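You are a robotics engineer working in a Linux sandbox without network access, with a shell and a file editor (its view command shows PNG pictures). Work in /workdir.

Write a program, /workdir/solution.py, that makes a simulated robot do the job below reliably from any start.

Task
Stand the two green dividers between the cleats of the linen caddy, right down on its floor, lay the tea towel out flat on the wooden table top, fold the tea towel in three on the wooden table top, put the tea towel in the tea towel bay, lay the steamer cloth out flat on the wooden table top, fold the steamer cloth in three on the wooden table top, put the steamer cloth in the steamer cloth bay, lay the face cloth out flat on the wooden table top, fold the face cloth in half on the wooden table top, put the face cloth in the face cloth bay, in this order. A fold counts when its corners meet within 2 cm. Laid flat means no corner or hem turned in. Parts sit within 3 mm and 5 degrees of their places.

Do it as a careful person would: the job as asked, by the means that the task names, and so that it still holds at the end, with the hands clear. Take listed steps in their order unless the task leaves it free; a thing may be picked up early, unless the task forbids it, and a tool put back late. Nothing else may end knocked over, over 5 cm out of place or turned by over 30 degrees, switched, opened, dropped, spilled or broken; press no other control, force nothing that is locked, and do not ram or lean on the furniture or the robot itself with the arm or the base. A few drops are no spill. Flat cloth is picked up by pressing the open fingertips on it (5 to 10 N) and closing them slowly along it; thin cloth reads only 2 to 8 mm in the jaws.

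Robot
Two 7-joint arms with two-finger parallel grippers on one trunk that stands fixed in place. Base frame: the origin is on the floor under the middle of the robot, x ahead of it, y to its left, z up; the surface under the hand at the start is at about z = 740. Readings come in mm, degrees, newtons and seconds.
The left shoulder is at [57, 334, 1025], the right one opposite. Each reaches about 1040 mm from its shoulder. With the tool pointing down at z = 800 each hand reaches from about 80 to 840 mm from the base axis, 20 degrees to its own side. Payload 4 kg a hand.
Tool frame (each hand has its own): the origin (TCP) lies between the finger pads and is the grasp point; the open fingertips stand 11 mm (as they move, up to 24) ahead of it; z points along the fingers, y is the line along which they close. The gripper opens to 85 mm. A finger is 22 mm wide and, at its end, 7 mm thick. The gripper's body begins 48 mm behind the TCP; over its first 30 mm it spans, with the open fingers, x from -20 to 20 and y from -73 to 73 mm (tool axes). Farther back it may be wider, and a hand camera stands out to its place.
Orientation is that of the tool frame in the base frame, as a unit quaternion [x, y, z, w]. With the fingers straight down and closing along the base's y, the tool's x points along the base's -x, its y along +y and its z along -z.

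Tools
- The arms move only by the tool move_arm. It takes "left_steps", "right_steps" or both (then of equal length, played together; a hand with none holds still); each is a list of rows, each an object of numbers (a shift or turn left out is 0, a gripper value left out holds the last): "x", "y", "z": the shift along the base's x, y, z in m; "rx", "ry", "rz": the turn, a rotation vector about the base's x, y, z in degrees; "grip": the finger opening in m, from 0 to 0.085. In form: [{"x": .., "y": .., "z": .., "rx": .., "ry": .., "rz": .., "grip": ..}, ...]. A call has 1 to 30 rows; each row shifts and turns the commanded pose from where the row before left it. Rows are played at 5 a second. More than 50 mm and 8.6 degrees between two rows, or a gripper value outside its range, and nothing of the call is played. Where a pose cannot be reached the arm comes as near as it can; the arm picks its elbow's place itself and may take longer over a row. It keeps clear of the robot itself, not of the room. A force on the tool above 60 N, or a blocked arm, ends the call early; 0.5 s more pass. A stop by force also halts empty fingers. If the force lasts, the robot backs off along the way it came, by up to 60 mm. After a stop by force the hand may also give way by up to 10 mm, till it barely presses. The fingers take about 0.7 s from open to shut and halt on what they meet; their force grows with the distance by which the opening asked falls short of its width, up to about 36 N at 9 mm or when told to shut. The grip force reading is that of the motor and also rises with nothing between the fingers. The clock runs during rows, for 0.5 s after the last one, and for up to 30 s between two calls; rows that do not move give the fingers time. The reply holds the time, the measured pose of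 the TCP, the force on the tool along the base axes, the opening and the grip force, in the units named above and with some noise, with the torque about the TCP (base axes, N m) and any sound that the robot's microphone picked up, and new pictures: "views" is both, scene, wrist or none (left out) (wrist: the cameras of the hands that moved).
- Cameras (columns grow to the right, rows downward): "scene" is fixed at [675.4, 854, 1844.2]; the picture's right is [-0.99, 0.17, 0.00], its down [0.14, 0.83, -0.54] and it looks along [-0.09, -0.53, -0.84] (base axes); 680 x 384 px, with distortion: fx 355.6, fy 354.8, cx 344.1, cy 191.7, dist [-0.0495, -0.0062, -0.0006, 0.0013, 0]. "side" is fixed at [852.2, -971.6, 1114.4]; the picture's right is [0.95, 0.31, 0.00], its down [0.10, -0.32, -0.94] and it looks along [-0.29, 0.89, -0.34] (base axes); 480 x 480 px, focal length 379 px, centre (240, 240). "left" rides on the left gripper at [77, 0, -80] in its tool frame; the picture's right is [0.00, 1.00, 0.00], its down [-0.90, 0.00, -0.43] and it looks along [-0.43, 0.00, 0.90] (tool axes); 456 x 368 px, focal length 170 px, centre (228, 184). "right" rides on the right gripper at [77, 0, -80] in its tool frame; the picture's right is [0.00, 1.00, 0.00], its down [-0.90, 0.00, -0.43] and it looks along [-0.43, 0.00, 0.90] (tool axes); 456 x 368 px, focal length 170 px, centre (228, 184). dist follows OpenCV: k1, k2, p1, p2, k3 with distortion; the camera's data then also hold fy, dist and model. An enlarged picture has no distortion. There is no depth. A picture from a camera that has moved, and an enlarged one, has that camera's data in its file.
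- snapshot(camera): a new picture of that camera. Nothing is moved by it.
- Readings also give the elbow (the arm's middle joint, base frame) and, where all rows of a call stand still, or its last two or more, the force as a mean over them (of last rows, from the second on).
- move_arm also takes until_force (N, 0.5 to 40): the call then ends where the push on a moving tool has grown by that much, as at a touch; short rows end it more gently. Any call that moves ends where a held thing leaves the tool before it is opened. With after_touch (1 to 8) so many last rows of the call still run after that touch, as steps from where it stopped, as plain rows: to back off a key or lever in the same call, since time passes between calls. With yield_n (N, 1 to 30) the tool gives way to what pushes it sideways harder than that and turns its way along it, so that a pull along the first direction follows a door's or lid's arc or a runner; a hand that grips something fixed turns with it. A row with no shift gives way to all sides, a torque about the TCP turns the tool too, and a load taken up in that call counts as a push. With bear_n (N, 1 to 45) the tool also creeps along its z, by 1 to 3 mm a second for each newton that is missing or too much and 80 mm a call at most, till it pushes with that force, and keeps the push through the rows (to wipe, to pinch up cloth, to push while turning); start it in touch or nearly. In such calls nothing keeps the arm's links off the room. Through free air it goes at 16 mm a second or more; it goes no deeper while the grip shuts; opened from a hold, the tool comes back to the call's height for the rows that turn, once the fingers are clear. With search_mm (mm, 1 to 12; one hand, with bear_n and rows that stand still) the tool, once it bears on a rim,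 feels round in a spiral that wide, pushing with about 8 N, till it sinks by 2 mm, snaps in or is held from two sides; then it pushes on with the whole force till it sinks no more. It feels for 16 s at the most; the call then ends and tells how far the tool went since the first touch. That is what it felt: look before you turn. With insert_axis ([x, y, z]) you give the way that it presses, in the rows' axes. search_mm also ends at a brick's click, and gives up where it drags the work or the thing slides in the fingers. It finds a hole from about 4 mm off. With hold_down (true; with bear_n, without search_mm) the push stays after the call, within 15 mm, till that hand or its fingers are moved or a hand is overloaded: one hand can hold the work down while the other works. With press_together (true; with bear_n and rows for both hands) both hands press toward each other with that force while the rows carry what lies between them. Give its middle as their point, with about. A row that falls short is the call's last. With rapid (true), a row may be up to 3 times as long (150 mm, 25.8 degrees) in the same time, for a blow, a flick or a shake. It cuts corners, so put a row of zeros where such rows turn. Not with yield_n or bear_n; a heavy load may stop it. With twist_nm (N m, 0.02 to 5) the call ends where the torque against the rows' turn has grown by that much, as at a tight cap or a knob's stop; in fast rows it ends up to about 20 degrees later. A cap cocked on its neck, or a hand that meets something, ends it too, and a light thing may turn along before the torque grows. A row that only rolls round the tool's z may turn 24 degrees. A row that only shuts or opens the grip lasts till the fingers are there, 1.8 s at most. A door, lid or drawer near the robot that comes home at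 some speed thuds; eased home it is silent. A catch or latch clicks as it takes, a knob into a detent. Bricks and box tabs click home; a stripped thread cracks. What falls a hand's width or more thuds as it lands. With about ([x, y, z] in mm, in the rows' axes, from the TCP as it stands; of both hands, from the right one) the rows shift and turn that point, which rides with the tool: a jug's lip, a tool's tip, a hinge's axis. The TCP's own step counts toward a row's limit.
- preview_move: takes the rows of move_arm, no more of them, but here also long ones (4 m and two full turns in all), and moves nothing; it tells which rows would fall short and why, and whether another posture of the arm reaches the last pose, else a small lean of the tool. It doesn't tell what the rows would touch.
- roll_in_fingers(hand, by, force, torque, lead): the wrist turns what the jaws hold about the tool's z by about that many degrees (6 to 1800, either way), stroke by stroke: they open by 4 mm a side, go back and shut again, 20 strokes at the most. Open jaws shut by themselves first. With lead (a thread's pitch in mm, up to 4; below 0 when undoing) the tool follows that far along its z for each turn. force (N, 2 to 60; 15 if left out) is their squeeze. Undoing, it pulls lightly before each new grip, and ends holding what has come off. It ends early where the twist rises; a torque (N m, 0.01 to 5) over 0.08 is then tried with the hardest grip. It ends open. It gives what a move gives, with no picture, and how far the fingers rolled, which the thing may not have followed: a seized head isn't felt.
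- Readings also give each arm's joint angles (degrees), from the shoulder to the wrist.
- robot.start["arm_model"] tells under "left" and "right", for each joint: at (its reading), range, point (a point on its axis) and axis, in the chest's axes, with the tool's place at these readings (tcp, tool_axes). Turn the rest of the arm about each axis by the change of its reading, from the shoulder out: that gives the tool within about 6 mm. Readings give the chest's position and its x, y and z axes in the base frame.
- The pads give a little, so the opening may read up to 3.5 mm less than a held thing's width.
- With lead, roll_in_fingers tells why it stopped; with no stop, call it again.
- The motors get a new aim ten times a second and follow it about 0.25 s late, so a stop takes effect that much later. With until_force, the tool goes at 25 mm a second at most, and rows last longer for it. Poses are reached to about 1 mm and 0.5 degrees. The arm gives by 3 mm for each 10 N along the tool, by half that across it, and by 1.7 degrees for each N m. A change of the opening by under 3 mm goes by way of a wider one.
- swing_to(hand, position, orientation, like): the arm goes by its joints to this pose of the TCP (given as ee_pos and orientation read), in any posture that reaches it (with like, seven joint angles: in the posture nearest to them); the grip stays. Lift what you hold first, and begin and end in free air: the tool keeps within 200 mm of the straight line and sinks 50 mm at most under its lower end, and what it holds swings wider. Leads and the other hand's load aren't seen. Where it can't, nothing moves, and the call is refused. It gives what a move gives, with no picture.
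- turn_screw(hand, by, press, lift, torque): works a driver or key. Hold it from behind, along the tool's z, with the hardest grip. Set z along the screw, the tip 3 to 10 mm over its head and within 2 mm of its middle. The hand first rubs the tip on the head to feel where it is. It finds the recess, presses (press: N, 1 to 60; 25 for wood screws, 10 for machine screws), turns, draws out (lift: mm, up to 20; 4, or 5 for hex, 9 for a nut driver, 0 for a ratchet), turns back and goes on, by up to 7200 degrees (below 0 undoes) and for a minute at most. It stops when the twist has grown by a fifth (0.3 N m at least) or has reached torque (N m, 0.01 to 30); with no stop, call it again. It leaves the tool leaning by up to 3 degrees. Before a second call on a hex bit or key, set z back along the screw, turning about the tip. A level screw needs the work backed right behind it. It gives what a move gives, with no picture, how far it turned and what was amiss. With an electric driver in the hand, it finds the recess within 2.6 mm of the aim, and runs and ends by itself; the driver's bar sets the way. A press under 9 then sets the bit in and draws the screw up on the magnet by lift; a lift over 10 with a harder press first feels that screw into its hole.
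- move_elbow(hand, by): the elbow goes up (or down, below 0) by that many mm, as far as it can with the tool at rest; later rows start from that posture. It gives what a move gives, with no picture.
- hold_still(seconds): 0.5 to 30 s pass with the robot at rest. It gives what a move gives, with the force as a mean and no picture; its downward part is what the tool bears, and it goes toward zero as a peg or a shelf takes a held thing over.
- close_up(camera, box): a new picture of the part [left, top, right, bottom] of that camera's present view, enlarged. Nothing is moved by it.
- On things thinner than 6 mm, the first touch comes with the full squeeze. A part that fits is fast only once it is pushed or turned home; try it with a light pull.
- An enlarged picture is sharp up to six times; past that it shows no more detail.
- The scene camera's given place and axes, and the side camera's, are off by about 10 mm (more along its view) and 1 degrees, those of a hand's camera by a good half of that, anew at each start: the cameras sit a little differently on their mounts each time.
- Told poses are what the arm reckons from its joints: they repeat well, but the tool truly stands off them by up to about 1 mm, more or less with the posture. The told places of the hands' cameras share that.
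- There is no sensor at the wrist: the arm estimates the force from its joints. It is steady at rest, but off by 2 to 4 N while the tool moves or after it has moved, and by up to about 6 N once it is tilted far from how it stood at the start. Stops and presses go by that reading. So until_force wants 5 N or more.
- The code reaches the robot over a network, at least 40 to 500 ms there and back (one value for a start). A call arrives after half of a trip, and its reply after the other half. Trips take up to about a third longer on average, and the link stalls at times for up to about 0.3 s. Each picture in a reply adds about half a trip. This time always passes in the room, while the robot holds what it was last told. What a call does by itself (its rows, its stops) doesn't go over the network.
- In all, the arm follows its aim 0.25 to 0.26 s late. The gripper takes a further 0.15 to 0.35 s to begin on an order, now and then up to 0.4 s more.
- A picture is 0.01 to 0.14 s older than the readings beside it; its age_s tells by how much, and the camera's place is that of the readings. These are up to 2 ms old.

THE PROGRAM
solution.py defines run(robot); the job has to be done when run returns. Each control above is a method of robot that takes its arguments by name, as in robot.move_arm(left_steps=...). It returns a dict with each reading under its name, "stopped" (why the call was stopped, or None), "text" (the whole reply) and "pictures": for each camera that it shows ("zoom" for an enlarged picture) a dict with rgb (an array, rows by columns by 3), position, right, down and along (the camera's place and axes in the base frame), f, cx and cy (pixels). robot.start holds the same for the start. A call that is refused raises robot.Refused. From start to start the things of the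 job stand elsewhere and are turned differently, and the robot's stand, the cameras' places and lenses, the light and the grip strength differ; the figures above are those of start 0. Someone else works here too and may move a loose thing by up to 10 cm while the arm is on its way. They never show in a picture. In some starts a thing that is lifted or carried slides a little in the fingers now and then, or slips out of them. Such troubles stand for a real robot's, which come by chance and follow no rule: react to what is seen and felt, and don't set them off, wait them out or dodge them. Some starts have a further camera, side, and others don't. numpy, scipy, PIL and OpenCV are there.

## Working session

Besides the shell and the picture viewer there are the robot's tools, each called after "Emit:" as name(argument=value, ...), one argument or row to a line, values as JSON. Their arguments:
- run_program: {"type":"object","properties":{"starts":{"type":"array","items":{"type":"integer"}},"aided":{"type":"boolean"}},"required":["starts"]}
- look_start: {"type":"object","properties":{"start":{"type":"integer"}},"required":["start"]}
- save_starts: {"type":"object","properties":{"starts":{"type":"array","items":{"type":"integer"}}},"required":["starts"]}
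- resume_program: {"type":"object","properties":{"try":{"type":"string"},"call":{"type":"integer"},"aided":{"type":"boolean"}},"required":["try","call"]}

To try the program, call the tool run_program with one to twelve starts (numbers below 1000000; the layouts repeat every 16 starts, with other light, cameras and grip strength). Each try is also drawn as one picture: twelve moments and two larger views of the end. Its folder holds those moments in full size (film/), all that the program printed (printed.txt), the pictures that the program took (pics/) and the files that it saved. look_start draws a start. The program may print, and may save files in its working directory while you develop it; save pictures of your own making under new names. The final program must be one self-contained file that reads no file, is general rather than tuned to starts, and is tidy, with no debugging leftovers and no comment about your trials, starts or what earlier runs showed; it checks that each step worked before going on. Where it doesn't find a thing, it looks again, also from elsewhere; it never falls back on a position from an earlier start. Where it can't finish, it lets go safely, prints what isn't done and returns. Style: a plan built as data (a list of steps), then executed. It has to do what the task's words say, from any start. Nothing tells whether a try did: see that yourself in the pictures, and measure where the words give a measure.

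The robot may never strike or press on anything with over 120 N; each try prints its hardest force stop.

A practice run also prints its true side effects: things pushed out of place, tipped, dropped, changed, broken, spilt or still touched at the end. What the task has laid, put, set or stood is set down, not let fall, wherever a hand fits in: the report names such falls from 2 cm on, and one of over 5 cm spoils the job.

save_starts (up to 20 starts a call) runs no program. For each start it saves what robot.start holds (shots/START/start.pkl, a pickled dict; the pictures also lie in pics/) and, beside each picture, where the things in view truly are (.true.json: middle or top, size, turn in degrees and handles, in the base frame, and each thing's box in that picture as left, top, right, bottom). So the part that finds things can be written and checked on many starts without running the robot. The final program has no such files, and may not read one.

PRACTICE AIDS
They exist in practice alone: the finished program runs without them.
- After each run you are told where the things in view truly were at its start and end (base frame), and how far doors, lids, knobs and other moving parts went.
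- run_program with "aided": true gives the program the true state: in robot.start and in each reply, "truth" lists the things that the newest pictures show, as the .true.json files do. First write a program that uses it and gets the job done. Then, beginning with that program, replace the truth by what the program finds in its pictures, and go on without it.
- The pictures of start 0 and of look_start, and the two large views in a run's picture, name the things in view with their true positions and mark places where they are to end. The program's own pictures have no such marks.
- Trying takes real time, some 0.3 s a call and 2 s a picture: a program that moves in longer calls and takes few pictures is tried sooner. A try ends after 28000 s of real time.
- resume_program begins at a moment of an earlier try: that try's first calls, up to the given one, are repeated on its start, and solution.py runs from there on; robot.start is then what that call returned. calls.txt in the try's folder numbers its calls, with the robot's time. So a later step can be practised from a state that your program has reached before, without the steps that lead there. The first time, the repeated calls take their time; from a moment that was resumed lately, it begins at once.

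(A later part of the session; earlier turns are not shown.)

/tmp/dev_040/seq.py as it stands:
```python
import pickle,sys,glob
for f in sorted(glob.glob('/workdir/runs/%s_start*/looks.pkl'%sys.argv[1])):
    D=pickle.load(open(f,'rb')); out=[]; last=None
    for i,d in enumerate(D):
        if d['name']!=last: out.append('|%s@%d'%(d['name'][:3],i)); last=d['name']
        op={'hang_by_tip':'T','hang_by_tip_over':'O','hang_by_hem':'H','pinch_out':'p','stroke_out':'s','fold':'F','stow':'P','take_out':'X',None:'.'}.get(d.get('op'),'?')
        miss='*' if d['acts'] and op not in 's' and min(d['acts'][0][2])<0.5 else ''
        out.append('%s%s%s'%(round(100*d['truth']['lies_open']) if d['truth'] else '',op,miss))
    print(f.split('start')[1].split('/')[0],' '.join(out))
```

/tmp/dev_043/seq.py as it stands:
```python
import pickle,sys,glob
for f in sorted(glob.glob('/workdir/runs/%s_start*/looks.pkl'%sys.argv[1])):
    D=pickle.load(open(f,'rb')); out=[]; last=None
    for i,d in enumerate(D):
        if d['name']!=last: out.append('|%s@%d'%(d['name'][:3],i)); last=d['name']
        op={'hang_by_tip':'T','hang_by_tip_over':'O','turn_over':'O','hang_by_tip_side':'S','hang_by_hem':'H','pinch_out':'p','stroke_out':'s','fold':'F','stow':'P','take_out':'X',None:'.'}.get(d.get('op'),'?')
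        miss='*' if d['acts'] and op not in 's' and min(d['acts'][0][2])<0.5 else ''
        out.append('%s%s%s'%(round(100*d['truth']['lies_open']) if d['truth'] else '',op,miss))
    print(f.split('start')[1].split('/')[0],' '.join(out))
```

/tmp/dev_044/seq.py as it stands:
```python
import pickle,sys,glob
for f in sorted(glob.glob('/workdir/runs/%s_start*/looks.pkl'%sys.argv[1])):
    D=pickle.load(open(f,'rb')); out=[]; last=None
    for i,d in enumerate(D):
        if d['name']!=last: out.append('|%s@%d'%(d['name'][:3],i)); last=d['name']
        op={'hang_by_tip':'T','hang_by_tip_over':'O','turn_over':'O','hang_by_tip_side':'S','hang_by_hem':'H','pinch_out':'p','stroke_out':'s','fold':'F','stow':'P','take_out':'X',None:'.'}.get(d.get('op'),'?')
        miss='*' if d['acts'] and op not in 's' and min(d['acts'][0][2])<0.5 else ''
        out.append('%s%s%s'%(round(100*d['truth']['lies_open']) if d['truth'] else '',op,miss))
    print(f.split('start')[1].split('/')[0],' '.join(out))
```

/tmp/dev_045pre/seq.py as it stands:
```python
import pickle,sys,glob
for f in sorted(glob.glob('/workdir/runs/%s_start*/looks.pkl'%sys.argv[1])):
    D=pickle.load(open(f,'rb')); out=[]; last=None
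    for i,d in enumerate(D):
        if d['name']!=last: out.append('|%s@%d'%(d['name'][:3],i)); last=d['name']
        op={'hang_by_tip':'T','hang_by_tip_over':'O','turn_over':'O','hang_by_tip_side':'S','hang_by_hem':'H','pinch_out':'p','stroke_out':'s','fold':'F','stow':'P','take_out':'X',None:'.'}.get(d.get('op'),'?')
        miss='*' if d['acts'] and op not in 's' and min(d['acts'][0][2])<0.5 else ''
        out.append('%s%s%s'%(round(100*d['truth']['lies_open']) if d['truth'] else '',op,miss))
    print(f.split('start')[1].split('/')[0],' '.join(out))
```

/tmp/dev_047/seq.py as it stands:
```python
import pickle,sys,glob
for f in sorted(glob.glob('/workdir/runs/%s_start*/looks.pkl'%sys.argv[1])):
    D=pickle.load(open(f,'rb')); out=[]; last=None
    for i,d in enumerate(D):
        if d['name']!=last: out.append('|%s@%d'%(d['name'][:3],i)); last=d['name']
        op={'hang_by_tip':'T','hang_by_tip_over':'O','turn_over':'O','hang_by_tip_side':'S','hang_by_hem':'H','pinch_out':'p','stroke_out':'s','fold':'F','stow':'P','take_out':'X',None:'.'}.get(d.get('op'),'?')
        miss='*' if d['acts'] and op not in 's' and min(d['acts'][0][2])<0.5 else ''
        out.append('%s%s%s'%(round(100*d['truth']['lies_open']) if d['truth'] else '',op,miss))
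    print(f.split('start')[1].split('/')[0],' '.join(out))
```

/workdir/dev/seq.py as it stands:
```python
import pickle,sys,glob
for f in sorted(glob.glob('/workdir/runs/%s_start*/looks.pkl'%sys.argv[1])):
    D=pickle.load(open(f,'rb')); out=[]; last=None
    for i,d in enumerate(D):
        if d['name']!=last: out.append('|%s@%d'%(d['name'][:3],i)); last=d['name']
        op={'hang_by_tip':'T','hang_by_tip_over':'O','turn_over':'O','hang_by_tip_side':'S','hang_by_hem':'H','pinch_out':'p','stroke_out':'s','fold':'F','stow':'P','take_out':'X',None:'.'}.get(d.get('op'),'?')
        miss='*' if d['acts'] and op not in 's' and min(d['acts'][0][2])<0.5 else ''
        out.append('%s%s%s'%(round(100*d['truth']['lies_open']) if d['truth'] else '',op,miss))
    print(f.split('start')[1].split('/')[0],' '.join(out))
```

Emit:
run_program(
  starts=[116,117,118,119,120,121,122,123,124,125,126,127],
  aided=true,
)

```text
start 116: the program ran to its end; ended at 747 s after 422 calls; force stops 0; side effects: none; picture: runs/048_start116/film.png
truly, at the start (base frame, mm): caddy divider middle [580.0, 106.0, 761.0], turned 67.0 degrees; caddy divider middle [509.0, -76.0, 761.0], turned 1.0 degrees; tea towel middle [464.0, 367.0, 755.0], its own corners [[433.0, 487.0, 753.0], [397.0, 436.0, 743.0], [597.0, 297.0, 741.0], [467.0, 351.0, 744.0]], 25% lying open; wooden table top top [651.0, 150.0, 740.0], turned -90.0 degrees; tea towel bay top [435.0, -260.0, 746.0], turned -90.0 degrees; steamer cloth middle [714.0, 398.0, 761.0], its own corners [[652.0, 428.0, 741.0], [705.0, 347.0, 741.0], [689.0, 361.0, 795.0], [735.0, 492.0, 741.0]], 22% lying open; steamer cloth bay top [588.0, -260.0, 746.0], turned -90.0 degrees; face cloth middle [828.0, 183.0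, 759.0], its own corners [[763.0, 253.0, 743.0], [771.0, 156.0, 744.0], [916.0, 70.0, 743.0], [868.0, 278.0, 745.0]], 38% lying open; face cloth bay top [738.0, -260.0, 746.0], turned -90.0 degrees; linen caddy middle [585.0, -260.0, 762.0], turned -90.0 degrees
truly, at the end (base frame, mm): caddy divider middle [515.0, -258.0, 767.0], turned 90.0 degrees; caddy divider middle [645.0, -259.0, 767.0], turned 90.0 degrees; tea towel middle [432.0, -265.0, 751.0], its own corners [[491.0, -136.0, 758.0], [484.0, -368.0, 770.0], [368.0, -392.0, 747.0], [370.0, -138.0, 750.0]], 34% lying open; wooden table top top [651.0, 150.0, 740.0], turned -90.0 degrees; tea towel bay top [426.0, -260.0, 746.0], turned -90.0 degrees; steamer cloth middle [580.0, -254.0, 750.0], its own corners [[606.0, -123.0, 747.0], [528.0, -133.0, 754.0], [532.0, -382.0, 747.0], [635.0, -371.0, 749.0]], 37% lying open; steamer cloth bay top [580.0, -259.0, 746.0], turned -90.0 degrees; face cloth middle [725.0, -257.0, 752.0], its own corners [[777.0, -383.0, 756.0], [788.0, -136.0, 756.0], [786.0, -133.0, 749.0], [777.0, -382.0, 749.0]], 53% lying open; face cloth bay top [730.0, -258.0, 746.0], turned -90.0 degrees; linen caddy middle [576.0, -259.0, 762.0], turned -90.0 degrees; orange t-shirt middle [657.0, -663.0, 778.0], its own corners (two of the hem, then the upper outer ends) [[641.0, -706.0, 746.0], [644.0, -640.0, 746.0], [640.0, -573.0, 746.0], [696.0, -721.0, 746.0]], the middle of its top edge [661.0, -626.0, 793.0], 18% lying open
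sdd!LFP!LFPLFP

start 117: the program ran to its end; ended at 805 s after 441 calls; force stops 0; side effects: none; picture: runs/048_start117/film.png
truly, at the start (base frame, mm): caddy divider middle [547.0, 46.0, 761.0], turned -5.0 degrees; caddy divider middle [498.0, -22.0, 761.0], turned -3.0 degrees; tea towel middle [363.0, 430.0, 756.0], its own corners [[322.0, 560.0, 759.0], [284.0, 508.0, 744.0], [470.0, 331.0, 748.0], [470.0, 354.0, 741.0]], 26% lying open; wooden table top top [601.0, 200.0, 740.0], turned -90.0 degrees; tea towel bay top [384.0, -210.0, 746.0], turned -90.0 degrees; steamer cloth middle [640.0, 528.0, 758.0], its own corners [[587.0, 549.0, 741.0], [645.0, 464.0, 741.0], [691.0, 495.0, 741.0], [610.0, 642.0, 741.0]], 29% lying open; steamer cloth bay top [538.0, -210.0, 746.0], turned -90.0 degrees; face cloth middle [668.0, 241.0, 757.0], its own corners [[565.0, 260.0, 743.0], [632.0, 195.0, 751.0], [805.0, 211.0, 743.0], [634.0, 334.0, 744.0]], 39% lying open; face cloth bay top [688.0, -210.0, 746.0], turned -90.0 degrees; linen caddy middle [534.0, -210.0, 762.0], turned -90.0 degrees
truly, at the end (base frame, mm): caddy divider middle [591.0, -207.0, 767.0], turned 91.0 degrees; caddy divider middle [460.0, -208.0, 767.0], turned 91.0 degrees; tea towel middle [375.0, -213.0, 750.0], its own corners [[300.0, -88.0, 749.0], [318.0, -342.0, 751.0], [442.0, -330.0, 768.0], [436.0, -84.0, 760.0]], 36% lying open; wooden table top top [601.0, 200.0, 740.0], turned -90.0 degrees; tea towel bay top [372.0, -209.0, 746.0], turned -89.0 degrees; steamer cloth middle [520.0, -209.0, 749.0], its own corners [[472.0, -88.0, 757.0], [483.0, -329.0, 764.0], [560.0, -335.0, 747.0], [553.0, -80.0, 747.0]], 34% lying open; steamer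 cloth bay top [525.0, -207.0, 746.0], turned -89.0 degrees; face cloth middle [677.0, -210.0, 752.0], its own corners [[723.0, -341.0, 749.0], [726.0, -335.0, 756.0], [739.0, -87.0, 756.0], [748.0, -95.0, 753.0]], 53% lying open; face cloth bay top [675.0, -206.0, 746.0], turned -89.0 degrees; linen caddy middle [522.0, -207.0, 762.0], turned -89.0 degrees; orange t-shirt middle [607.0, -613.0, 778.0], its own corners (two of the hem, then the upper outer ends) [[591.0, -656.0, 746.0], [594.0, -590.0, 746.0], [590.0, -523.0, 746.0], [646.0, -671.0, 746.0]], the middle of its top edge [611.0, -576.0, 793.0], 18% lying open
sdd!L!LFPLFPLFP

start 118: the program ran to its end; ended at 826 s after 440 calls; force stops 0; side effects: none; picture: runs/048_start118/film.png
truly, at the start (base frame, mm): caddy divider middle [638.0, 50.0, 761.0], turned 29.0 degrees; caddy divider middle [594.0, -53.0, 761.0], turned 1.0 degrees; tea towel middle [397.0, 398.0, 758.0], its own corners [[362.0, 526.0, 764.0], [331.0, 480.0, 742.0], [524.0, 283.0, 741.0], [468.0, 286.0, 745.0]], 23% lying open; wooden table top top [651.0, 150.0, 740.0], turned -90.0 degrees; tea towel bay top [434.0, -260.0, 746.0], turned -90.0 degrees; steamer cloth middle [640.0, 405.0, 754.0], its own corners [[609.0, 462.0, 743.0], [598.0, 364.0, 744.0], [661.0, 293.0, 741.0], [700.0, 517.0, 741.0]], 36% lying open; steamer cloth bay top [588.0, -260.0, 746.0], turned -90.0 degrees; face cloth middle [801.0, 165.0, 759.0], its own corners [[695.0, 177.0, 743.0], [785.0, 100.0, 748.0], [938.0, 113.0, 745.0], [796.0, 267.0, 744.0]], 38% lying open; face cloth bay top [738.0, -260.0, 746.0], turned -90.0 degrees; orange t-shirt middle [455.0, -644.0, 777.0], its own corners (two of the hem,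 then the upper outer ends) [[385.0, -646.0, 747.0], [446.0, -647.0, 746.0], [485.0, -741.0, 746.0], [398.0, -566.0, 751.0]], the middle of its top edge [540.0, -643.0, 748.0], 19% lying open; washing basket middle [553.0, -655.0, 777.0], turned -90.0 degrees; orange t-shirt middle [657.0, -663.0, 778.0], its own corners (two of the hem, then the upper outer ends) [[641.0, -706.0, 746.0], [644.0, -640.0, 746.0], [640.0, -573.0, 746.0], [696.0, -721.0, 746.0]], the middle of its top edge [661.0, -626.0, 793.0], 18% lying open; linen caddy middle [584.0, -260.0, 762.0], turned -90.0 degrees
truly, at the end (base frame, mm): caddy divider middle [513.0, -258.0, 767.0], turned 91.0 degrees; caddy divider middle [644.0, -257.0, 767.0], turned 91.0 degrees; tea towel middle [423.0, -262.0, 750.0], its own corners [[488.0, -133.0, 756.0], [488.0, -379.0, 764.0], [360.0, -396.0, 747.0], [354.0, -141.0, 752.0]], 36% lying open; wooden table top top [651.0, 150.0, 740.0], turned -90.0 degrees; tea towel bay top [425.0, -260.0, 746.0], turned -89.0 degrees; steamer cloth middle [577.0, -253.0, 749.0], its own corners [[533.0, -378.0, 754.0], [636.0, -371.0, 755.0], [611.0, -119.0, 749.0], [518.0, -151.0, 770.0]], 40% lying open; steamer cloth bay top [578.0, -258.0, 746.0], turned -89.0 degrees; face cloth middle [722.0, -253.0, 752.0], its own corners [[773.0, -133.0, 756.0], [769.0, -118.0, 749.0], [800.0, -366.0, 749.0], [765.0, -376.0, 760.0]], 54% lying open; face cloth bay top [728.0, -257.0, 746.0], turned -89.0 degrees; linen caddy middle [575.0, -258.0, 762.0], turned -89.0 degrees; orange t-shirt middle [657.0, -663.0, 778.0], its own corners (two of the hem, then the upper outer ends) [[641.0, -706.0, 746.0], [644.0, -640.0, 746.0], [640.0, -573.0, 746.0], [696.0, -721.0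, 746.0]], the middle of its top edge [661.0, -626.0, 793.0], 18% lying open
s!dd!LFP!LFPLFP

start 119: the program ran to its end; ended at 1461 s after 827 calls; force stops 0; side effects: none; picture: runs/048_start119/film.png
truly, at the start (base frame, mm): caddy divider middle [504.0, 109.0, 761.0], turned -173.0 degrees; caddy divider middle [558.0, -17.0, 761.0], turned -5.0 degrees; tea towel middle [406.0, 363.0, 757.0], its own corners [[392.0, 504.0, 767.0], [369.0, 453.0, 741.0], [503.0, 223.0, 741.0], [414.0, 363.0, 771.0]], 26% lying open; wooden table top top [651.0, 150.0, 740.0], turned -90.0 degrees; tea towel bay top [434.0, -260.0, 746.0], turned -90.0 degrees; steamer cloth middle [706.0, 446.0, 756.0], its own corners [[651.0, 488.0, 741.0], [715.0, 391.0, 741.0], [674.0, 430.0, 771.0], [670.0, 555.0, 741.0]], 26% lying open; steamer cloth bay top [588.0, -260.0, 746.0], turned -90.0 degrees; face cloth middle [773.0, 215.0, 759.0], its own corners [[691.0, 268.0, 743.0], [725.0, 174.0, 743.0], [896.0, 134.0, 743.0], [789.0, 313.0, 744.0]], 38% lying open; face cloth bay top [738.0, -260.0, 746.0], turned -90.0 degrees; linen caddy middle [584.0, -260.0, 762.0], turned -90.0 degrees
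truly, at the end (base frame, mm): caddy divider middle [515.0, -259.0, 767.0], turned -90.0 degrees; caddy divider middle [646.0, -260.0, 767.0], turned 90.0 degrees; tea towel middle [433.0, -247.0, 750.0], its own corners [[485.0, -381.0, 756.0], [505.0, -136.0, 750.0], [386.0, -112.0, 747.0], [369.0, -368.0, 747.0]], 33% lying open; wooden table top top [651.0, 150.0, 740.0], turned -90.0 degrees; tea towel bay top [427.0, -259.0, 746.0], turned -90.0 degrees; steamer cloth middle [675.0, 89.0, 752.0], its own corners [[561.0, 71.0, 747.0], [664.0, 6.0, 753.0], [627.0, 144.0, 741.0], [640.0, 116.0, 761.0]], 25% lying open; steamer cloth bay top [581.0, -260.0, 746.0], turned -90.0 degrees; face cloth middle [565.0, 652.0, 750.0], its own corners [[621.0, 589.0, 743.0], [481.0, 757.0, 743.0], [440.0, 571.0, 743.0], [563.0, 574.0, 743.0]], 51% lying open; face cloth bay top [731.0, -260.0, 746.0], turned -90.0 degrees; linen caddy middle [577.0, -260.0, 762.0], turned -90.0 degrees
sdd!!LFP!LF!!!LF!!LF!

start 120: the program ran to its end; ended at 1414 s after 718 calls; force stops 0; side effects: none; picture: runs/048_start120/film.png
truly, at the start (base frame, mm): caddy divider middle [606.0, 52.0, 761.0], turned 1.0 degrees; caddy divider middle [589.0, -37.0, 761.0], turned -17.0 degrees; tea towel middle [465.0, 367.0, 755.0], its own corners [[434.0, 487.0, 753.0], [397.0, 436.0, 743.0], [597.0, 297.0, 741.0], [467.0, 351.0, 744.0]], 25% lying open; wooden table top top [651.0, 150.0, 740.0], turned -90.0 degrees; tea towel bay top [434.0, -260.0, 746.0], turned -90.0 degrees; steamer cloth middle [713.0, 391.0, 757.0], its own corners [[665.0, 445.0, 742.0], [687.0, 337.0, 741.0], [752.0, 311.0, 741.0], [760.0, 499.0, 741.0]], 31% lying open; steamer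 cloth bay top [588.0, -260.0, 746.0], turned -90.0 degrees; face cloth middle [757.0, 186.0, 759.0], its own corners [[681.0, 234.0, 745.0], [717.0, 137.0, 743.0], [886.0, 116.0, 743.0], [769.0, 284.0, 744.0]], 36% lying open; face cloth bay top [738.0, -260.0, 746.0], turned -90.0 degrees; linen caddy middle [584.0, -260.0, 762.0], turned -90.0 degrees
truly, at the end (base frame, mm): caddy divider middle [517.0, -259.0, 767.0], turned 90.0 degrees; caddy divider middle [647.0, -259.0, 767.0], turned 90.0 degrees; tea towel middle [431.0, -273.0, 750.0], its own corners [[369.0, -402.0, 750.0], [371.0, -153.0, 747.0], [491.0, -141.0, 753.0], [501.0, -383.0, 757.0]], 33% lying open; wooden table top top [651.0, 150.0, 740.0], turned -90.0 degrees; tea towel bay top [428.0, -259.0, 746.0], turned -90.0 degrees; steamer cloth middle [664.0, 61.0, 748.0], its own corners [[596.0, 172.0, 741.0], [767.0, 75.0, 741.0], [575.0, 14.0, 748.0], [755.0, 41.0, 750.0]], 43% lying open; steamer cloth bay top [581.0, -259.0, 746.0], turned -90.0 degrees; face cloth middle [555.0, 657.0, 751.0], its own corners [[498.0, 656.0, 743.0], [675.0, 669.0, 743.0], [597.0, 658.0, 743.0], [395.0, 667.0, 749.0]], 53% lying open; face cloth bay top [731.0, -259.0, 746.0], turned -90.0 degrees; linen caddy middle [578.0, -259.0, 762.0], turned -90.0 degrees; orange t-shirt middle [455.0, -644.0, 777.0], its own corners (two of the hem, then the upper outer ends) [[385.0, -646.0, 747.0], [446.0, -647.0, 746.0], [485.0, -741.0, 746.0], [398.0, -566.0, 751.0]], the middle of its top edge [540.0, -643.0, 748.0], 19% lying open; washing basket middle [553.0, -655.0, 777.0], turned -90.0 degrees; orange t-shirt middle [657.0, -663.0, 778.0], its own corners (two of the hem, then the upper outer ends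) [[641.0, -706.0, 746.0], [644.0, -640.0, 746.0], [640.0, -573.0, 746.0], [696.0, -721.0, 746.0]], the middle of its top edge [661.0, -626.0, 793.0], 18% lying open
sdd!!LFPL!!LF!!!

start 121: the program ran to its end; ended at 1423 s after 807 calls; force stops 0; side effects: none; picture: runs/048_start121/film.png
truly, at the start (base frame, mm): caddy divider middle [559.0, 160.0, 761.0], turned -16.0 degrees; caddy divider middle [578.0, 41.0, 761.0], turned 4.0 degrees; tea towel middle [430.0, 497.0, 758.0], its own corners [[405.0, 617.0, 760.0], [377.0, 571.0, 742.0], [530.0, 399.0, 745.0], [433.0, 499.0, 793.0]], 25% lying open; wooden table top top [651.0, 250.0, 740.0], turned -90.0 degrees; tea towel bay top [434.0, -160.0, 746.0], turned -90.0 degrees; steamer cloth middle [719.0, 465.0, 755.0], its own corners [[681.0, 523.0, 742.0], [717.0, 411.0, 741.0], [740.0, 363.0, 741.0], [762.0, 576.0, 741.0]], 32% lying open; steamer cloth bay top [588.0, -160.0, 746.0], turned -90.0 degrees; face cloth middle [773.0, 246.0, 759.0], its own corners [[694.0, 297.0, 743.0], [725.0, 207.0, 743.0], [896.0, 167.0, 743.0], [783.0, 345.0, 744.0]], 38% lying open; face cloth bay top [738.0, -160.0, 746.0], turned -90.0 degrees; orange t-shirt middle [455.0, -544.0, 777.0], its own corners (two of the hem, then the upper outer ends) [[385.0, -546.0, 747.0], [446.0, -547.0, 746.0], [485.0, -641.0, 746.0], [398.0, -466.0, 751.0]], the middle of its top edge [540.0, -543.0, 748.0], 19% lying open; washing basket middle [553.0, -555.0, 777.0], turned -90.0 degrees; orange t-shirt middle [657.0, -563.0, 778.0], its own corners (two of the hem, then the upper outer ends) [[641.0, -606.0, 746.0], [644.0, -540.0, 746.0], [640.0, -473.0, 746.0], [696.0, -621.0, 746.0]],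 the middle of its top edge [661.0, -526.0, 793.0], 18% lying open
truly, at the end (base frame, mm): caddy divider middle [517.0, -160.0, 767.0], turned 90.0 degrees; caddy divider middle [647.0, -159.0, 767.0], turned 90.0 degrees; tea towel middle [438.0, -164.0, 750.0], its own corners [[368.0, -66.0, 747.0], [386.0, -296.0, 751.0], [500.0, -283.0, 770.0], [487.0, -37.0, 764.0]], 33% lying open; wooden table top top [651.0, 250.0, 740.0], turned -90.0 degrees; tea towel bay top [428.0, -160.0, 746.0], turned -90.0 degrees; steamer cloth middle [546.0, 182.0, 742.0], its own corners [[432.0, 49.0, 741.0], [419.0, 294.0, 741.0], [660.0, 309.0, 747.0], [649.0, 86.0, 741.0]], 93% lying open; steamer cloth bay top [582.0, -159.0, 746.0], turned -90.0 degrees; face cloth middle [573.0, 752.0, 750.0], its own corners [[627.0, 700.0, 743.0], [531.0, 697.0, 743.0], [446.0, 861.0, 746.0], [555.0, 677.0, 763.0]], 49% lying open; face cloth bay top [732.0, -159.0, 746.0], turned -90.0 degrees; linen caddy middle [578.0, -159.0, 762.0], turned -90.0 degrees
sdd!!!L!LFP!LF!!!!!LF!!LF!

start 122: the program ran to its end; ended at 1160 s after 592 calls; force stops 0; side effects: none; picture: runs/048_start122/film.png
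truly, at the start (base frame, mm): caddy divider middle [467.0, 26.0, 761.0], turned 18.0 degrees; caddy divider middle [410.0, -64.0, 761.0], turned -6.0 degrees; tea towel middle [318.0, 371.0, 755.0], its own corners [[253.0, 483.0, 766.0], [230.0, 434.0, 744.0], [435.0, 281.0, 741.0], [345.0, 349.0, 761.0]], 27% lying open; wooden table top top [551.0, 150.0, 740.0], turned -90.0 degrees; tea towel bay top [334.0, -260.0, 746.0], turned -90.0 degrees; steamer cloth middle [620.0, 392.0, 762.0], its own corners [[565.0, 442.0, 742.0], [616.0, 334.0, 741.0], [595.0, 338.0, 757.0], [650.0, 480.0, 741.0]], 21% lying open; steamer cloth bay top [488.0, -260.0, 746.0], turned -90.0 degrees; face cloth middle [649.0, 131.0, 758.0], its own corners [[563.0, 165.0, 743.0], [611.0, 76.0, 745.0], [784.0, 76.0, 743.0], [652.0, 231.0, 744.0]], 38% lying open; face cloth bay top [638.0, -260.0, 746.0], turned -90.0 degrees; linen caddy middle [484.0, -260.0, 762.0], turned -90.0 degrees
truly, at the end (base frame, mm): caddy divider middle [420.0, -261.0, 767.0], turned 90.0 degrees; caddy divider middle [550.0, -261.0, 767.0], turned 90.0 degrees; tea towel middle [281.0, -195.0, 766.0], its own corners [[240.0, -25.0, 741.0], [333.0, -113.0, 749.0], [389.0, -386.0, 747.0], [391.0, -136.0, 747.0]], 44% lying open; wooden table top top [551.0, 150.0, 740.0], turned -90.0 degrees; tea towel bay top [331.0, -260.0, 746.0], turned -90.0 degrees; steamer cloth middle [622.0, 395.0, 759.0], its own corners [[563.0, 443.0, 742.0], [621.0, 339.0, 741.0], [605.0, 336.0, 761.0], [650.0, 480.0, 741.0]], 23% lying open; steamer cloth bay top [484.0, -260.0, 746.0], turned -90.0 degrees; face cloth middle [446.0, 614.0, 748.0], its own corners [[317.0, 491.0, 755.0], [369.0, 689.0, 743.0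], [558.0, 700.0, 747.0], [414.0, 711.0, 744.0]], 50% lying open; face cloth bay top [634.0, -260.0, 746.0], turned -90.0 degrees; linen caddy middle [481.0, -260.0, 762.0], turned -90.0 degrees; orange t-shirt middle [355.0, -644.0, 777.0], its own corners (two of the hem, then the upper outer ends) [[285.0, -646.0, 747.0], [346.0, -647.0, 746.0], [385.0, -741.0, 746.0], [298.0, -566.0, 751.0]], the middle of its top edge [440.0, -643.0, 748.0], 19% lying open; washing basket middle [453.0, -655.0, 777.0], turned -90.0 degrees; orange t-shirt middle [557.0, -663.0, 778.0], its own corners (two of the hem, then the upper outer ends) [[541.0, -706.0, 746.0], [544.0, -640.0, 746.0], [540.0, -573.0, 746.0], [596.0, -721.0, 746.0]], the middle of its top edge [561.0, -626.0, 793.0], 18% lying open
truly, parts that move: hob four zone key slides from 0 (shut) to 2 (open) mm: -0 at the start, -0 to -0 on the way, -0 at the end; hob three zone key slides from 0 (shut) to 2 (open) mm: -0 at the start, -0 to -0 on the way, -0 at the end; hob two zone key slides from 0 (shut) to 2 (open) mm: -0 at the start, -0 to -0 on the way, -0 at the end
sddLF!!!LF!!!!!!!!!!!!!!!!!!!!!!!!!!!!!!!!!!!!!!!!!!!!!!!!!!!!!!!!!!!

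start 123: the program ran to its end; ended at 1423 s after 689 calls; force stops 0; side effects: none; picture: runs/048_start123/film.png
truly, at the start (base frame, mm): caddy divider middle [557.0, 190.0, 761.0], turned 170.0 degrees; caddy divider middle [445.0, 60.0, 761.0], turned -4.0 degrees; tea towel middle [313.0, 431.0, 757.0], its own corners [[309.0, 552.0, 759.0], [256.0, 518.0, 743.0], [401.0, 314.0, 741.0], [330.0, 435.0, 781.0]], 24% lying open; wooden table top top [551.0, 250.0, 740.0], turned -90.0 degrees; tea towel bay top [334.0, -160.0, 746.0], turned -90.0 degrees; steamer cloth middle [615.0, 507.0, 759.0], its own corners [[549.0, 548.0, 741.0], [629.0, 462.0, 741.0], [576.0, 481.0, 763.0], [584.0, 613.0, 741.0]], 25% lying open; steamer cloth bay top [488.0, -160.0, 746.0], turned -90.0 degrees; face cloth middle [657.0, 286.0, 759.0], its own corners [[581.0, 334.0, 745.0], [617.0, 237.0, 743.0], [786.0, 216.0, 743.0], [669.0, 384.0, 744.0]], 36% lying open; face cloth bay top [638.0, -160.0, 746.0], turned -90.0 degrees; linen caddy middle [484.0, -160.0, 762.0], turned -90.0 degrees
truly, at the end (base frame, mm): caddy divider middle [418.0, -156.0, 767.0], turned -90.0 degrees; caddy divider middle [547.0, -157.0, 767.0], turned 90.0 degrees; tea towel middle [312.0, -171.0, 758.0], its own corners [[279.0, -296.0, 753.0], [257.0, -92.0, 747.0], [373.0, -35.0, 749.0], [388.0, -281.0, 751.0]], 32% lying open; wooden table top top [551.0, 250.0, 740.0], turned -90.0 degrees; tea towel bay top [329.0, -157.0, 746.0], turned -90.0 degrees; steamer cloth middle [486.0, -155.0, 750.0], its own corners [[439.0, -27.0, 747.0], [448.0, -280.0, 753.0], [529.0, -281.0, 747.0], [529.0, -38.0, 747.0]], 37% lying open; steamer cloth bay top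 [482.0, -157.0, 746.0], turned -90.0 degrees; face cloth middle [450.0, 241.0, 750.0], its own corners [[453.0, 406.0, 743.0], [543.0, 267.0, 748.0], [427.0, 62.0, 744.0], [383.0, 300.0, 743.0]], 56% lying open; face cloth bay top [632.0, -158.0, 746.0], turned -90.0 degrees; linen caddy middle [479.0, -157.0, 762.0], turned -90.0 degrees; orange t-shirt middle [355.0, -544.0, 777.0], its own corners (two of the hem, then the upper outer ends) [[285.0, -546.0, 747.0], [346.0, -547.0, 746.0], [385.0, -641.0, 746.0], [298.0, -466.0, 751.0]], the middle of its top edge [440.0, -543.0, 748.0], 19% lying open; washing basket middle [453.0, -555.0, 777.0], turned -90.0 degrees; orange t-shirt middle [557.0, -563.0, 778.0], its own corners (two of the hem, then the upper outer ends) [[541.0, -606.0, 746.0], [544.0, -540.0, 746.0], [540.0, -473.0, 746.0], [596.0, -621.0, 746.0]], the middle of its top edge [561.0, -526.0, 793.0], 18% lying open
sddLFPLF!!L!LFP!

start 124: the program ran to its end; ended at 814 s after 426 calls; force stops 0; side effects: none; picture: runs/048_start124/film.png
truly, at the start (base frame, mm): caddy divider middle [500.0, 235.0, 761.0], turned -41.0 degrees; caddy divider middle [514.0, 47.0, 761.0], turned 6.0 degrees; tea towel middle [434.0, 511.0, 754.0], its own corners [[380.0, 633.0, 752.0], [349.0, 571.0, 744.0], [565.0, 404.0, 746.0], [565.0, 483.0, 741.0]], 29% lying open; wooden table top top [651.0, 250.0, 740.0], turned -90.0 degrees; tea towel bay top [434.0, -160.0, 746.0], turned -90.0 degrees; steamer cloth middle [704.0, 533.0, 754.0], its own corners [[633.0, 580.0, 741.0], [685.0, 458.0, 742.0], [772.0, 465.0, 741.0], [691.0, 650.0, 741.0]], 36% lying open; steamer cloth bay top [588.0, -160.0, 746.0], turned -90.0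 degrees; face cloth middle [792.0, 263.0, 758.0], its own corners [[708.0, 308.0, 743.0], [746.0, 214.0, 743.0], [930.0, 203.0, 743.0], [810.0, 356.0, 743.0]], 37% lying open; face cloth bay top [738.0, -160.0, 746.0], turned -90.0 degrees; orange t-shirt middle [455.0, -544.0, 777.0], its own corners (two of the hem, then the upper outer ends) [[385.0, -546.0, 747.0], [446.0, -547.0, 746.0], [485.0, -641.0, 746.0], [398.0, -466.0, 751.0]], the middle of its top edge [540.0, -543.0, 748.0], 19% lying open; washing basket middle [553.0, -555.0, 777.0], turned -90.0 degrees; orange t-shirt middle [657.0, -563.0, 778.0], its own corners (two of the hem, then the upper outer ends) [[641.0, -606.0, 746.0], [644.0, -540.0, 746.0], [640.0, -473.0, 746.0], [696.0, -621.0, 746.0]], the middle of its top edge [661.0, -526.0, 793.0], 18% lying open
truly, at the end (base frame, mm): caddy divider middle [515.0, -158.0, 767.0], turned -90.0 degrees; caddy divider middle [645.0, -157.0, 767.0], turned 90.0 degrees; tea towel middle [425.0, -152.0, 750.0], its own corners [[483.0, -277.0, 758.0], [497.0, -39.0, 768.0], [356.0, -27.0, 751.0], [367.0, -280.0, 747.0]], 34% lying open; wooden table top top [651.0, 250.0, 740.0], turned -90.0 degrees; tea towel bay top [426.0, -158.0, 746.0], turned -90.0 degrees; steamer cloth middle [578.0, -156.0, 750.0], its own corners [[622.0, -32.0, 747.0], [528.0, -33.0, 753.0], [532.0, -285.0, 750.0], [613.0, -281.0, 757.0]], 36% lying open; steamer cloth bay top [580.0, -158.0, 746.0], turned -90.0 degrees; face cloth middle [729.0, -158.0, 753.0], its own corners [[783.0, -284.0, 749.0], [786.0, -278.0, 754.0], [787.0, -33.0, 754.0], [788.0, -38.0, 749.0]], 50% lying open; face cloth bay top [730.0, -158.0, 746.0], turned -90.0 degrees; linen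 caddy middle [576.0, -158.0, 762.0], turned -90.0 degrees; orange t-shirt middle [657.0, -563.0, 778.0], its own corners (two of the hem, then the upper outer ends) [[641.0, -606.0, 746.0], [644.0, -540.0, 746.0], [640.0, -473.0, 746.0], [696.0, -621.0, 746.0]], the middle of its top edge [661.0, -526.0, 793.0], 18% lying open
truly, parts that move: hob four zone key slides from 0 (shut) to 2 (open) mm: -0 at the start, -0 to -0 on the way, -0 at the end; hob three zone key slides from 0 (shut) to 2 (open) mm: -0 at the start, -0 to -0 on the way, -0 at the end; hob two zone key slides from 0 (shut) to 2 (open) mm: -0 at the start, -0 to -0 on the way, -0 at the end
sddLFP!!LFPLFP

start 125: the program ran to its end; ended at 1413 s after 813 calls; force stops 0; side effects: none; picture: runs/048_start125/film.png
truly, at the start (base frame, mm): caddy divider middle [454.0, 80.0, 761.0], turned 8.0 degrees; caddy divider middle [485.0, -13.0, 761.0], turned -6.0 degrees; tea towel middle [366.0, 446.0, 756.0], its own corners [[348.0, 567.0, 756.0], [299.0, 521.0, 741.0], [483.0, 382.0, 742.0], [366.0, 420.0, 769.0]], 23% lying open; wooden table top top [601.0, 200.0, 740.0], turned -90.0 degrees; tea towel bay top [384.0, -210.0, 746.0], turned -90.0 degrees; steamer cloth middle [637.0, 481.0, 758.0], its own corners [[610.0, 534.0, 741.0], [598.0, 427.0, 741.0], [681.0, 400.0, 741.0], [688.0, 586.0, 741.0]], 30% lying open; steamer cloth bay top [538.0, -210.0, 746.0], turned -90.0 degrees; face cloth middle [680.0, 220.0, 759.0], its own corners [[611.0, 290.0, 743.0], [625.0, 191.0, 743.0], [776.0, 112.0, 743.0], [718.0, 311.0, 744.0]], 37% lying open; face cloth bay top [688.0, -210.0, 746.0], turned -90.0 degrees; linen caddy middle [534.0, -210.0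, 762.0], turned -90.0 degrees
truly, at the end (base frame, mm): caddy divider middle [466.0, -209.0, 767.0], turned 90.0 degrees; caddy divider middle [596.0, -208.0, 767.0], turned 90.0 degrees; tea towel middle [375.0, -206.0, 751.0], its own corners [[304.0, -82.0, 750.0], [317.0, -336.0, 750.0], [439.0, -331.0, 755.0], [442.0, -88.0, 767.0]], 34% lying open; wooden table top top [601.0, 200.0, 740.0], turned -90.0 degrees; tea towel bay top [377.0, -209.0, 746.0], turned -90.0 degrees; steamer cloth middle [529.0, 154.0, 742.0], its own corners [[645.0, 24.0, 741.0], [653.0, 269.0, 741.0], [406.0, 282.0, 741.0], [413.0, 44.0, 748.0]], 94% lying open; steamer cloth bay top [531.0, -209.0, 746.0], turned -90.0 degrees; face cloth middle [509.0, 660.0, 753.0], its own corners [[366.0, 598.0, 743.0], [435.0, 699.0, 745.0], [670.0, 729.0, 745.0], [455.0, 702.0, 749.0]], 43% lying open; face cloth bay top [681.0, -209.0, 746.0], turned -90.0 degrees; linen caddy middle [527.0, -209.0, 762.0], turned -90.0 degrees
sddLFP!!!LF!

start 126: the program ran to its end; ended at 681 s after 381 calls; force stops 0; side effects: none; picture: runs/048_start126/film.png
truly, at the start (base frame, mm): caddy divider middle [515.0, -4.0, 761.0], turned -176.0 degrees; caddy divider middle [586.0, -50.0, 761.0], turned 0.0 degrees; tea towel middle [423.0, 342.0, 756.0], its own corners [[369.0, 454.0, 755.0], [334.0, 393.0, 742.0], [563.0, 266.0, 742.0], [434.0, 321.0, 775.0]], 24% lying open; wooden table top top [651.0, 150.0, 740.0], turned -90.0 degrees; tea towel bay top [434.0, -260.0, 746.0], turned -90.0 degrees; steamer cloth middle [668.0, 436.0, 753.0], its own corners [[638.0, 492.0, 741.0], [665.0, 386.0, 741.0], [679.0, 342.0, 741.0], [723.0, 536.0, 741.0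]], 28% lying open; steamer cloth bay top [588.0, -260.0, 746.0], turned -90.0 degrees; face cloth middle [781.0, 214.0, 759.0], its own corners [[692.0, 258.0, 743.0], [736.0, 168.0, 744.0], [908.0, 144.0, 743.0], [787.0, 315.0, 744.0]], 38% lying open; face cloth bay top [738.0, -260.0, 746.0], turned -90.0 degrees; linen caddy middle [584.0, -260.0, 762.0], turned -90.0 degrees
truly, at the end (base frame, mm): caddy divider middle [509.0, -257.0, 767.0], turned -89.0 degrees; caddy divider middle [640.0, -255.0, 767.0], turned 91.0 degrees; tea towel middle [419.0, -257.0, 749.0], its own corners [[337.0, -132.0, 751.0], [358.0, -388.0, 747.0], [489.0, -384.0, 749.0], [485.0, -137.0, 748.0]], 38% lying open; wooden table top top [651.0, 150.0, 740.0], turned -90.0 degrees; tea towel bay top [421.0, -259.0, 746.0], turned -89.0 degrees; steamer cloth middle [569.0, -254.0, 750.0], its own corners [[546.0, -381.0, 761.0], [625.0, -372.0, 756.0], [600.0, -124.0, 747.0], [518.0, -145.0, 769.0]], 36% lying open; steamer cloth bay top [574.0, -257.0, 746.0], turned -89.0 degrees; face cloth middle [720.0, -259.0, 752.0], its own corners [[788.0, -138.0, 749.0], [770.0, -384.0, 753.0], [757.0, -390.0, 756.0], [784.0, -145.0, 757.0]], 53% lying open; face cloth bay top [724.0, -254.0, 746.0], turned -89.0 degrees; linen caddy middle [571.0, -257.0, 762.0], turned -89.0 degrees; orange t-shirt middle [657.0, -663.0, 778.0], its own corners (two of the hem, then the upper outer ends) [[641.0, -706.0, 746.0], [644.0, -640.0, 746.0], [640.0, -573.0, 746.0], [696.0, -721.0, 746.0]], the middle of its top edge [661.0, -626.0, 793.0], 18% lying open
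sddLFP!LFPLFP

start 127: the program ran to its end; ended at 932 s after 444 calls; force stops 0; side effects: none; picture: runs/048_start127/film.png
truly, at the start (base frame, mm): caddy divider middle [436.0, 73.0, 761.0], turned -10.0 degrees; caddy divider middle [492.0, -73.0, 761.0], turned -1.0 degrees; tea towel middle [362.0, 328.0, 757.0], its own corners [[328.0, 446.0, 755.0], [295.0, 399.0, 743.0], [491.0, 223.0, 741.0], [373.0, 329.0, 770.0]], 27% lying open; wooden table top top [601.0, 150.0, 740.0], turned -90.0 degrees; tea towel bay top [384.0, -260.0, 746.0], turned -90.0 degrees; steamer cloth middle [633.0, 397.0, 759.0], its own corners [[542.0, 402.0, 761.0], [622.0, 352.0, 741.0], [646.0, 341.0, 760.0], [654.0, 508.0, 741.0]], 27% lying open; steamer cloth bay top [538.0, -260.0, 746.0], turned -90.0 degrees; face cloth middle [731.0, 175.0, 757.0], its own corners [[670.0, 249.0, 743.0], [695.0, 127.0, 743.0], [823.0, 72.0, 743.0], [778.0, 263.0, 744.0]], 35% lying open; face cloth bay top [688.0, -260.0, 746.0], turned -90.0 degrees; linen caddy middle [534.0, -260.0, 762.0], turned -90.0 degrees
truly, at the end (base frame, mm): 
s!!ddLF!!!!!!!!!!!!!!!!!!!!!!!!!!!!!!!!!!!!!!!!!!!!!!!!!!!!!!!!!!!!!
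```

```bash
cd /workdir; python3 dev/seq.py 048; for k in 116 117 118 119 120 121 122 123 124 125 126 127; do echo "== $k"; grep -E "^(TROUBLE)" runs/048_start$k/log.txt | cut -c9-130 | awk '{k=$0; sub(/^[A-Za-z]+ [0-9]+ /,"",k); if (k!=p) print; p=k}' | grep -v "missed" | head -14; done
```

```text
116 |fac@0 38T 50T |tea@2 25H 50H 90s 91H 98. 98F 34. 34P 33. |ste@11 28T 61H 83H* 85H 97. 97F 34. 34P 38. |fac@20 58T 66H 60H 100H 100. 100F 52. 52P 53.
117 |fac@0 39T |tea@1 26H 42H 77H 89H 93H* 93s 95. 95. 95H 98. 98F 34. 34P 35. |ste@15 29T 66H 91H 97. 97F 34. 34P 34. |fac@23 40T 52H 84H 100. 100F 52. 52P 53.
118 |fac@0 38T |tea@1 23H 24H 59H 65H 95H 96. 96F 32. 32P 36. |ste@11 38T 67H 80H* 82H 96. 96F 35. 35P 40. |fac@20 48T 54H 59H 91H 99. 99F 52. 52P 54.
119 |fac@0 38T |tea@1 26H 50H* 52H* 52H 98s 97. 97F 33. 33P 33. |ste@11 26T 70H* 72H 96. 96F 35. 35P 42. 42X 26. 26H 41H 41H 47H 49H 81H 92s 92s 92s 92H 93s 91s 90s 90O 76H 92s 92H* 94H 96. 96F 33. 33P 37. 37X 26H 54H 53H 90s 90s 90O 74H* 74H 78H 76H 93s 94s 94. 94F 33. 33P 36. 36X
120 |fac@0 36T |tea@1 25H 33H 41H 60H 96. |ste@6 35T |tea@7 96H 95s 95O 85H* 86H 98. 98F 34. 34P 33. |ste@17 40H 35H 48H 90s 90s 91s 91O 75H 92s 93s 91s 92p 92s 91. 91. 91H 82H 91s 92s 92O 75H 78s 87s 86H 93. 93F 36. 36P 37. 37X 23. 23H 44H 44H* 43T
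121 |fac@0 38T 42T |tea@2 25H 54H 77H 86H* 86H 94s 94s 92H* 93H 98s 97s 96s 96s 97. 97. 97s 97. 97F 34. 34P 33. |ste@23 32T 61H 84H* 83H 98. 98F 34. 34P 45. 45X 23. 23H 27. 27H 30H 69H* 69H 72H 95s 95. 95F 34. 34P 39. 39X 25T 42H 64H 65H 94. 94F 34. 34P 33. 33X 25H 45H 54H
122 |fac@0 38T |tea@1 27H 58H 54H 94s 92s 93s 92O 89H 98. 98F 34. 34P 39. 39X 22H 67H 94s 94s 94s 95O 87H 87H 88H 97. 97F 35. 35P 44.
123 |fac@0 36T |tea@1 24H 26H 38H 65H 88H 71H 92s 93s 92s 93s 92H 93s 94s 93s 93O 88H 97s 98. 98F 34. 34P 32. |ste@23 25T 56H 95. 95F 41. 41P 44. 44X 21T 38H 39H 86H* 86H 93. 93. 93H 87H 97. 97F 34. 34P 37. |fac@45 37T 41H 38H 54H*
124 |fac@0 37T |tea@1 29T 46H 42H 59H 97. 97F 34. 34P 33. |ste@10 36T 74H* 75H 76H 95s 96. 96F 35. 35P 36. |fac@20 41T 56H 73H 100. 100F 52. 52P 50.
125 |fac@0 37T |tea@1 23H 36H 50H 96. 96F 33. 33P 34. |ste@9 30T 43H 48H 43H 42H 52H 52H 51H 51H 91s 91H 95s 95s 95s 95O 77s 18. 32H 58H 87H 88H 92H 94. 94F 34. 34P 41. 41X 30H 30H 45H 42H 74H 75H 71H 79H 78H 95s 96s 96s 96s 96O 83s 79s 84s 84H
126 |fac@0 38T |tea@1 24H 43H 95. 95F 34. 34P 37. |ste@8 33T 43H 61H 61H 95s 95. 95F 35. 35P 35. |fac@18 37T 56H 83H 100. 100F 53. 53P 53.
127 |fac@0 35T |tea@1 27H 82H 96s 96. 96F 33. 33P 40.
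== 116
== 117
Undone 337 fold the tea towel in three the tea towel no longer lies flat within reach
== 118
Trouble 71 stand a divider between the far cleats the divider did not go down between the cleats
== 119
Undone 520 put the steamer cloth in its bay the steamer cloth does not lie folded in its bay
Trouble 558 lay the steamer cloth out flat the steamer cloth has been moved
Undone 1048 put the steamer cloth in its bay the steamer cloth does not lie folded in its bay
Undone 1430 put the steamer cloth in its bay the steamer cloth does not lie folded in its bay
== 120
Trouble 357 lay the tea towel out flat the hands would meet
Undone 918 fold the steamer cloth in three the steamer cloth no longer lies flat within reach
Undone 1079 lay the steamer cloth out flat the cloth could not be carried: it slipped or was out of reach
Undone 1232 put the steamer cloth in its bay the steamer cloth does not lie folded in its bay
Trouble 1276 lay the steamer cloth out flat the steamer cloth has been moved
== 121
Undone 493 fold the tea towel in three the tea towel no longer lies flat within reach
Undone 747 put the steamer cloth in its bay the steamer cloth does not lie folded in its bay
Trouble 786 lay the steamer cloth out flat the steamer cloth has been moved
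Undone 1058 put the steamer cloth in its bay the steamer cloth does not lie folded in its bay
Undone 1294 put the steamer cloth in its bay the steamer cloth does not lie folded in its bay
== 122
Undone 491 put the tea towel in its bay the tea towel does not lie folded in its bay
Undone 853 put the tea towel in its bay the tea towel does not lie folded in its bay
Trouble 860 lay the tea towel out flat the hands would meet
== 123
Undone 903 put the steamer cloth in its bay the steamer cloth does not lie folded in its bay
Undone 1115 fold the steamer cloth in three the steamer cloth no longer lies flat within reach
== 124
== 125
Trouble 755 lay the steamer cloth out flat the steamer cloth has been moved
Undone 966 put the steamer cloth in its bay the steamer cloth does not lie folded in its bay
== 126
== 127
Trouble 73 stand a divider between the far cleats the divider did not go down between the cleats
Undone 563 put the tea towel in its bay the tea towel does not lie folded in its bay
Trouble 572 lay the tea towel out flat the hands would meet
```

```bash
cd /workdir && cat dev/an15.py; python3 dev/an15.py 048; grep -h "NOTE reseat" runs/048_start*/log.txt | wc -l
```

```text
exec(open('/workdir/dev/looks.py').read().split("if __name__")[0])
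ims=[]
for run in sys.argv[1:]:
  for f in sorted(glob.glob('/workdir/runs/%s_start*/looks.pkl'%run)):
    D=pickle.load(open(f,'rb')); k=f.split('start')[1].split('/')[0]
    for i,d in enumerate(D):
        if d['bay'] and d['step']=='stow' and d['truth']:
            cl,s=shape_of(d); c=np.array(d['truth']['own_corners'])
            class B: caddy=Box(*d['caddy'])
            bay=bay_of(B,cl); loc=bay.local(c[:,:2]); sd=sorted(round(length(c[j]-c[j-1])) for j in range(4))
            print(cl.name[:3],run,k,i,'true',sd,'err',np.round(s.size_errors(cl.width,cl.length/cl.layers)).astype(int),'area %.2f'%(s.area/(cl.width*cl.length/cl.layers)),'out',np.round((np.abs(bay.local(s.outline))-np.array(bay.size)/2).max(0)).astype(int),'fault',round(turned_in(s)[0].depth),'top',round(d['truth']['top_z']-746),'ok' if is_folded(s,cl) and bay.holds(s.outline,6).all() else 'NO')
            if cl.layers==3: ims.append(draw(d,'%s.%d'%(k,i),230,165))
show(ims,8)
33Traceback (most recent call last):
  File "/workdir/dev/an15.py", line 11, in <module>
    print(cl.name[:3],run,k,i,'true',sd,'err',np.round(s.size_errors(cl.width,cl.length/cl.layers)).astype(int),'area %.2f'%(s.area/(cl.width*cl.length/cl.layers)),'out',np.round((np.abs(bay.local(s.outline))-np.array(bay.size)/2).max(0)).astype(int),'fault',round(turned_in(s)[0].depth),'top',round(d['truth']['top_z']-746),'ok' if is_folded(s,cl) and bay.holds(s.outline,6).all() else 'NO')
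                                                                                                                                                                                                                                                                         ~~~~~~~~~~~~^^^
IndexError: list index out of range
```

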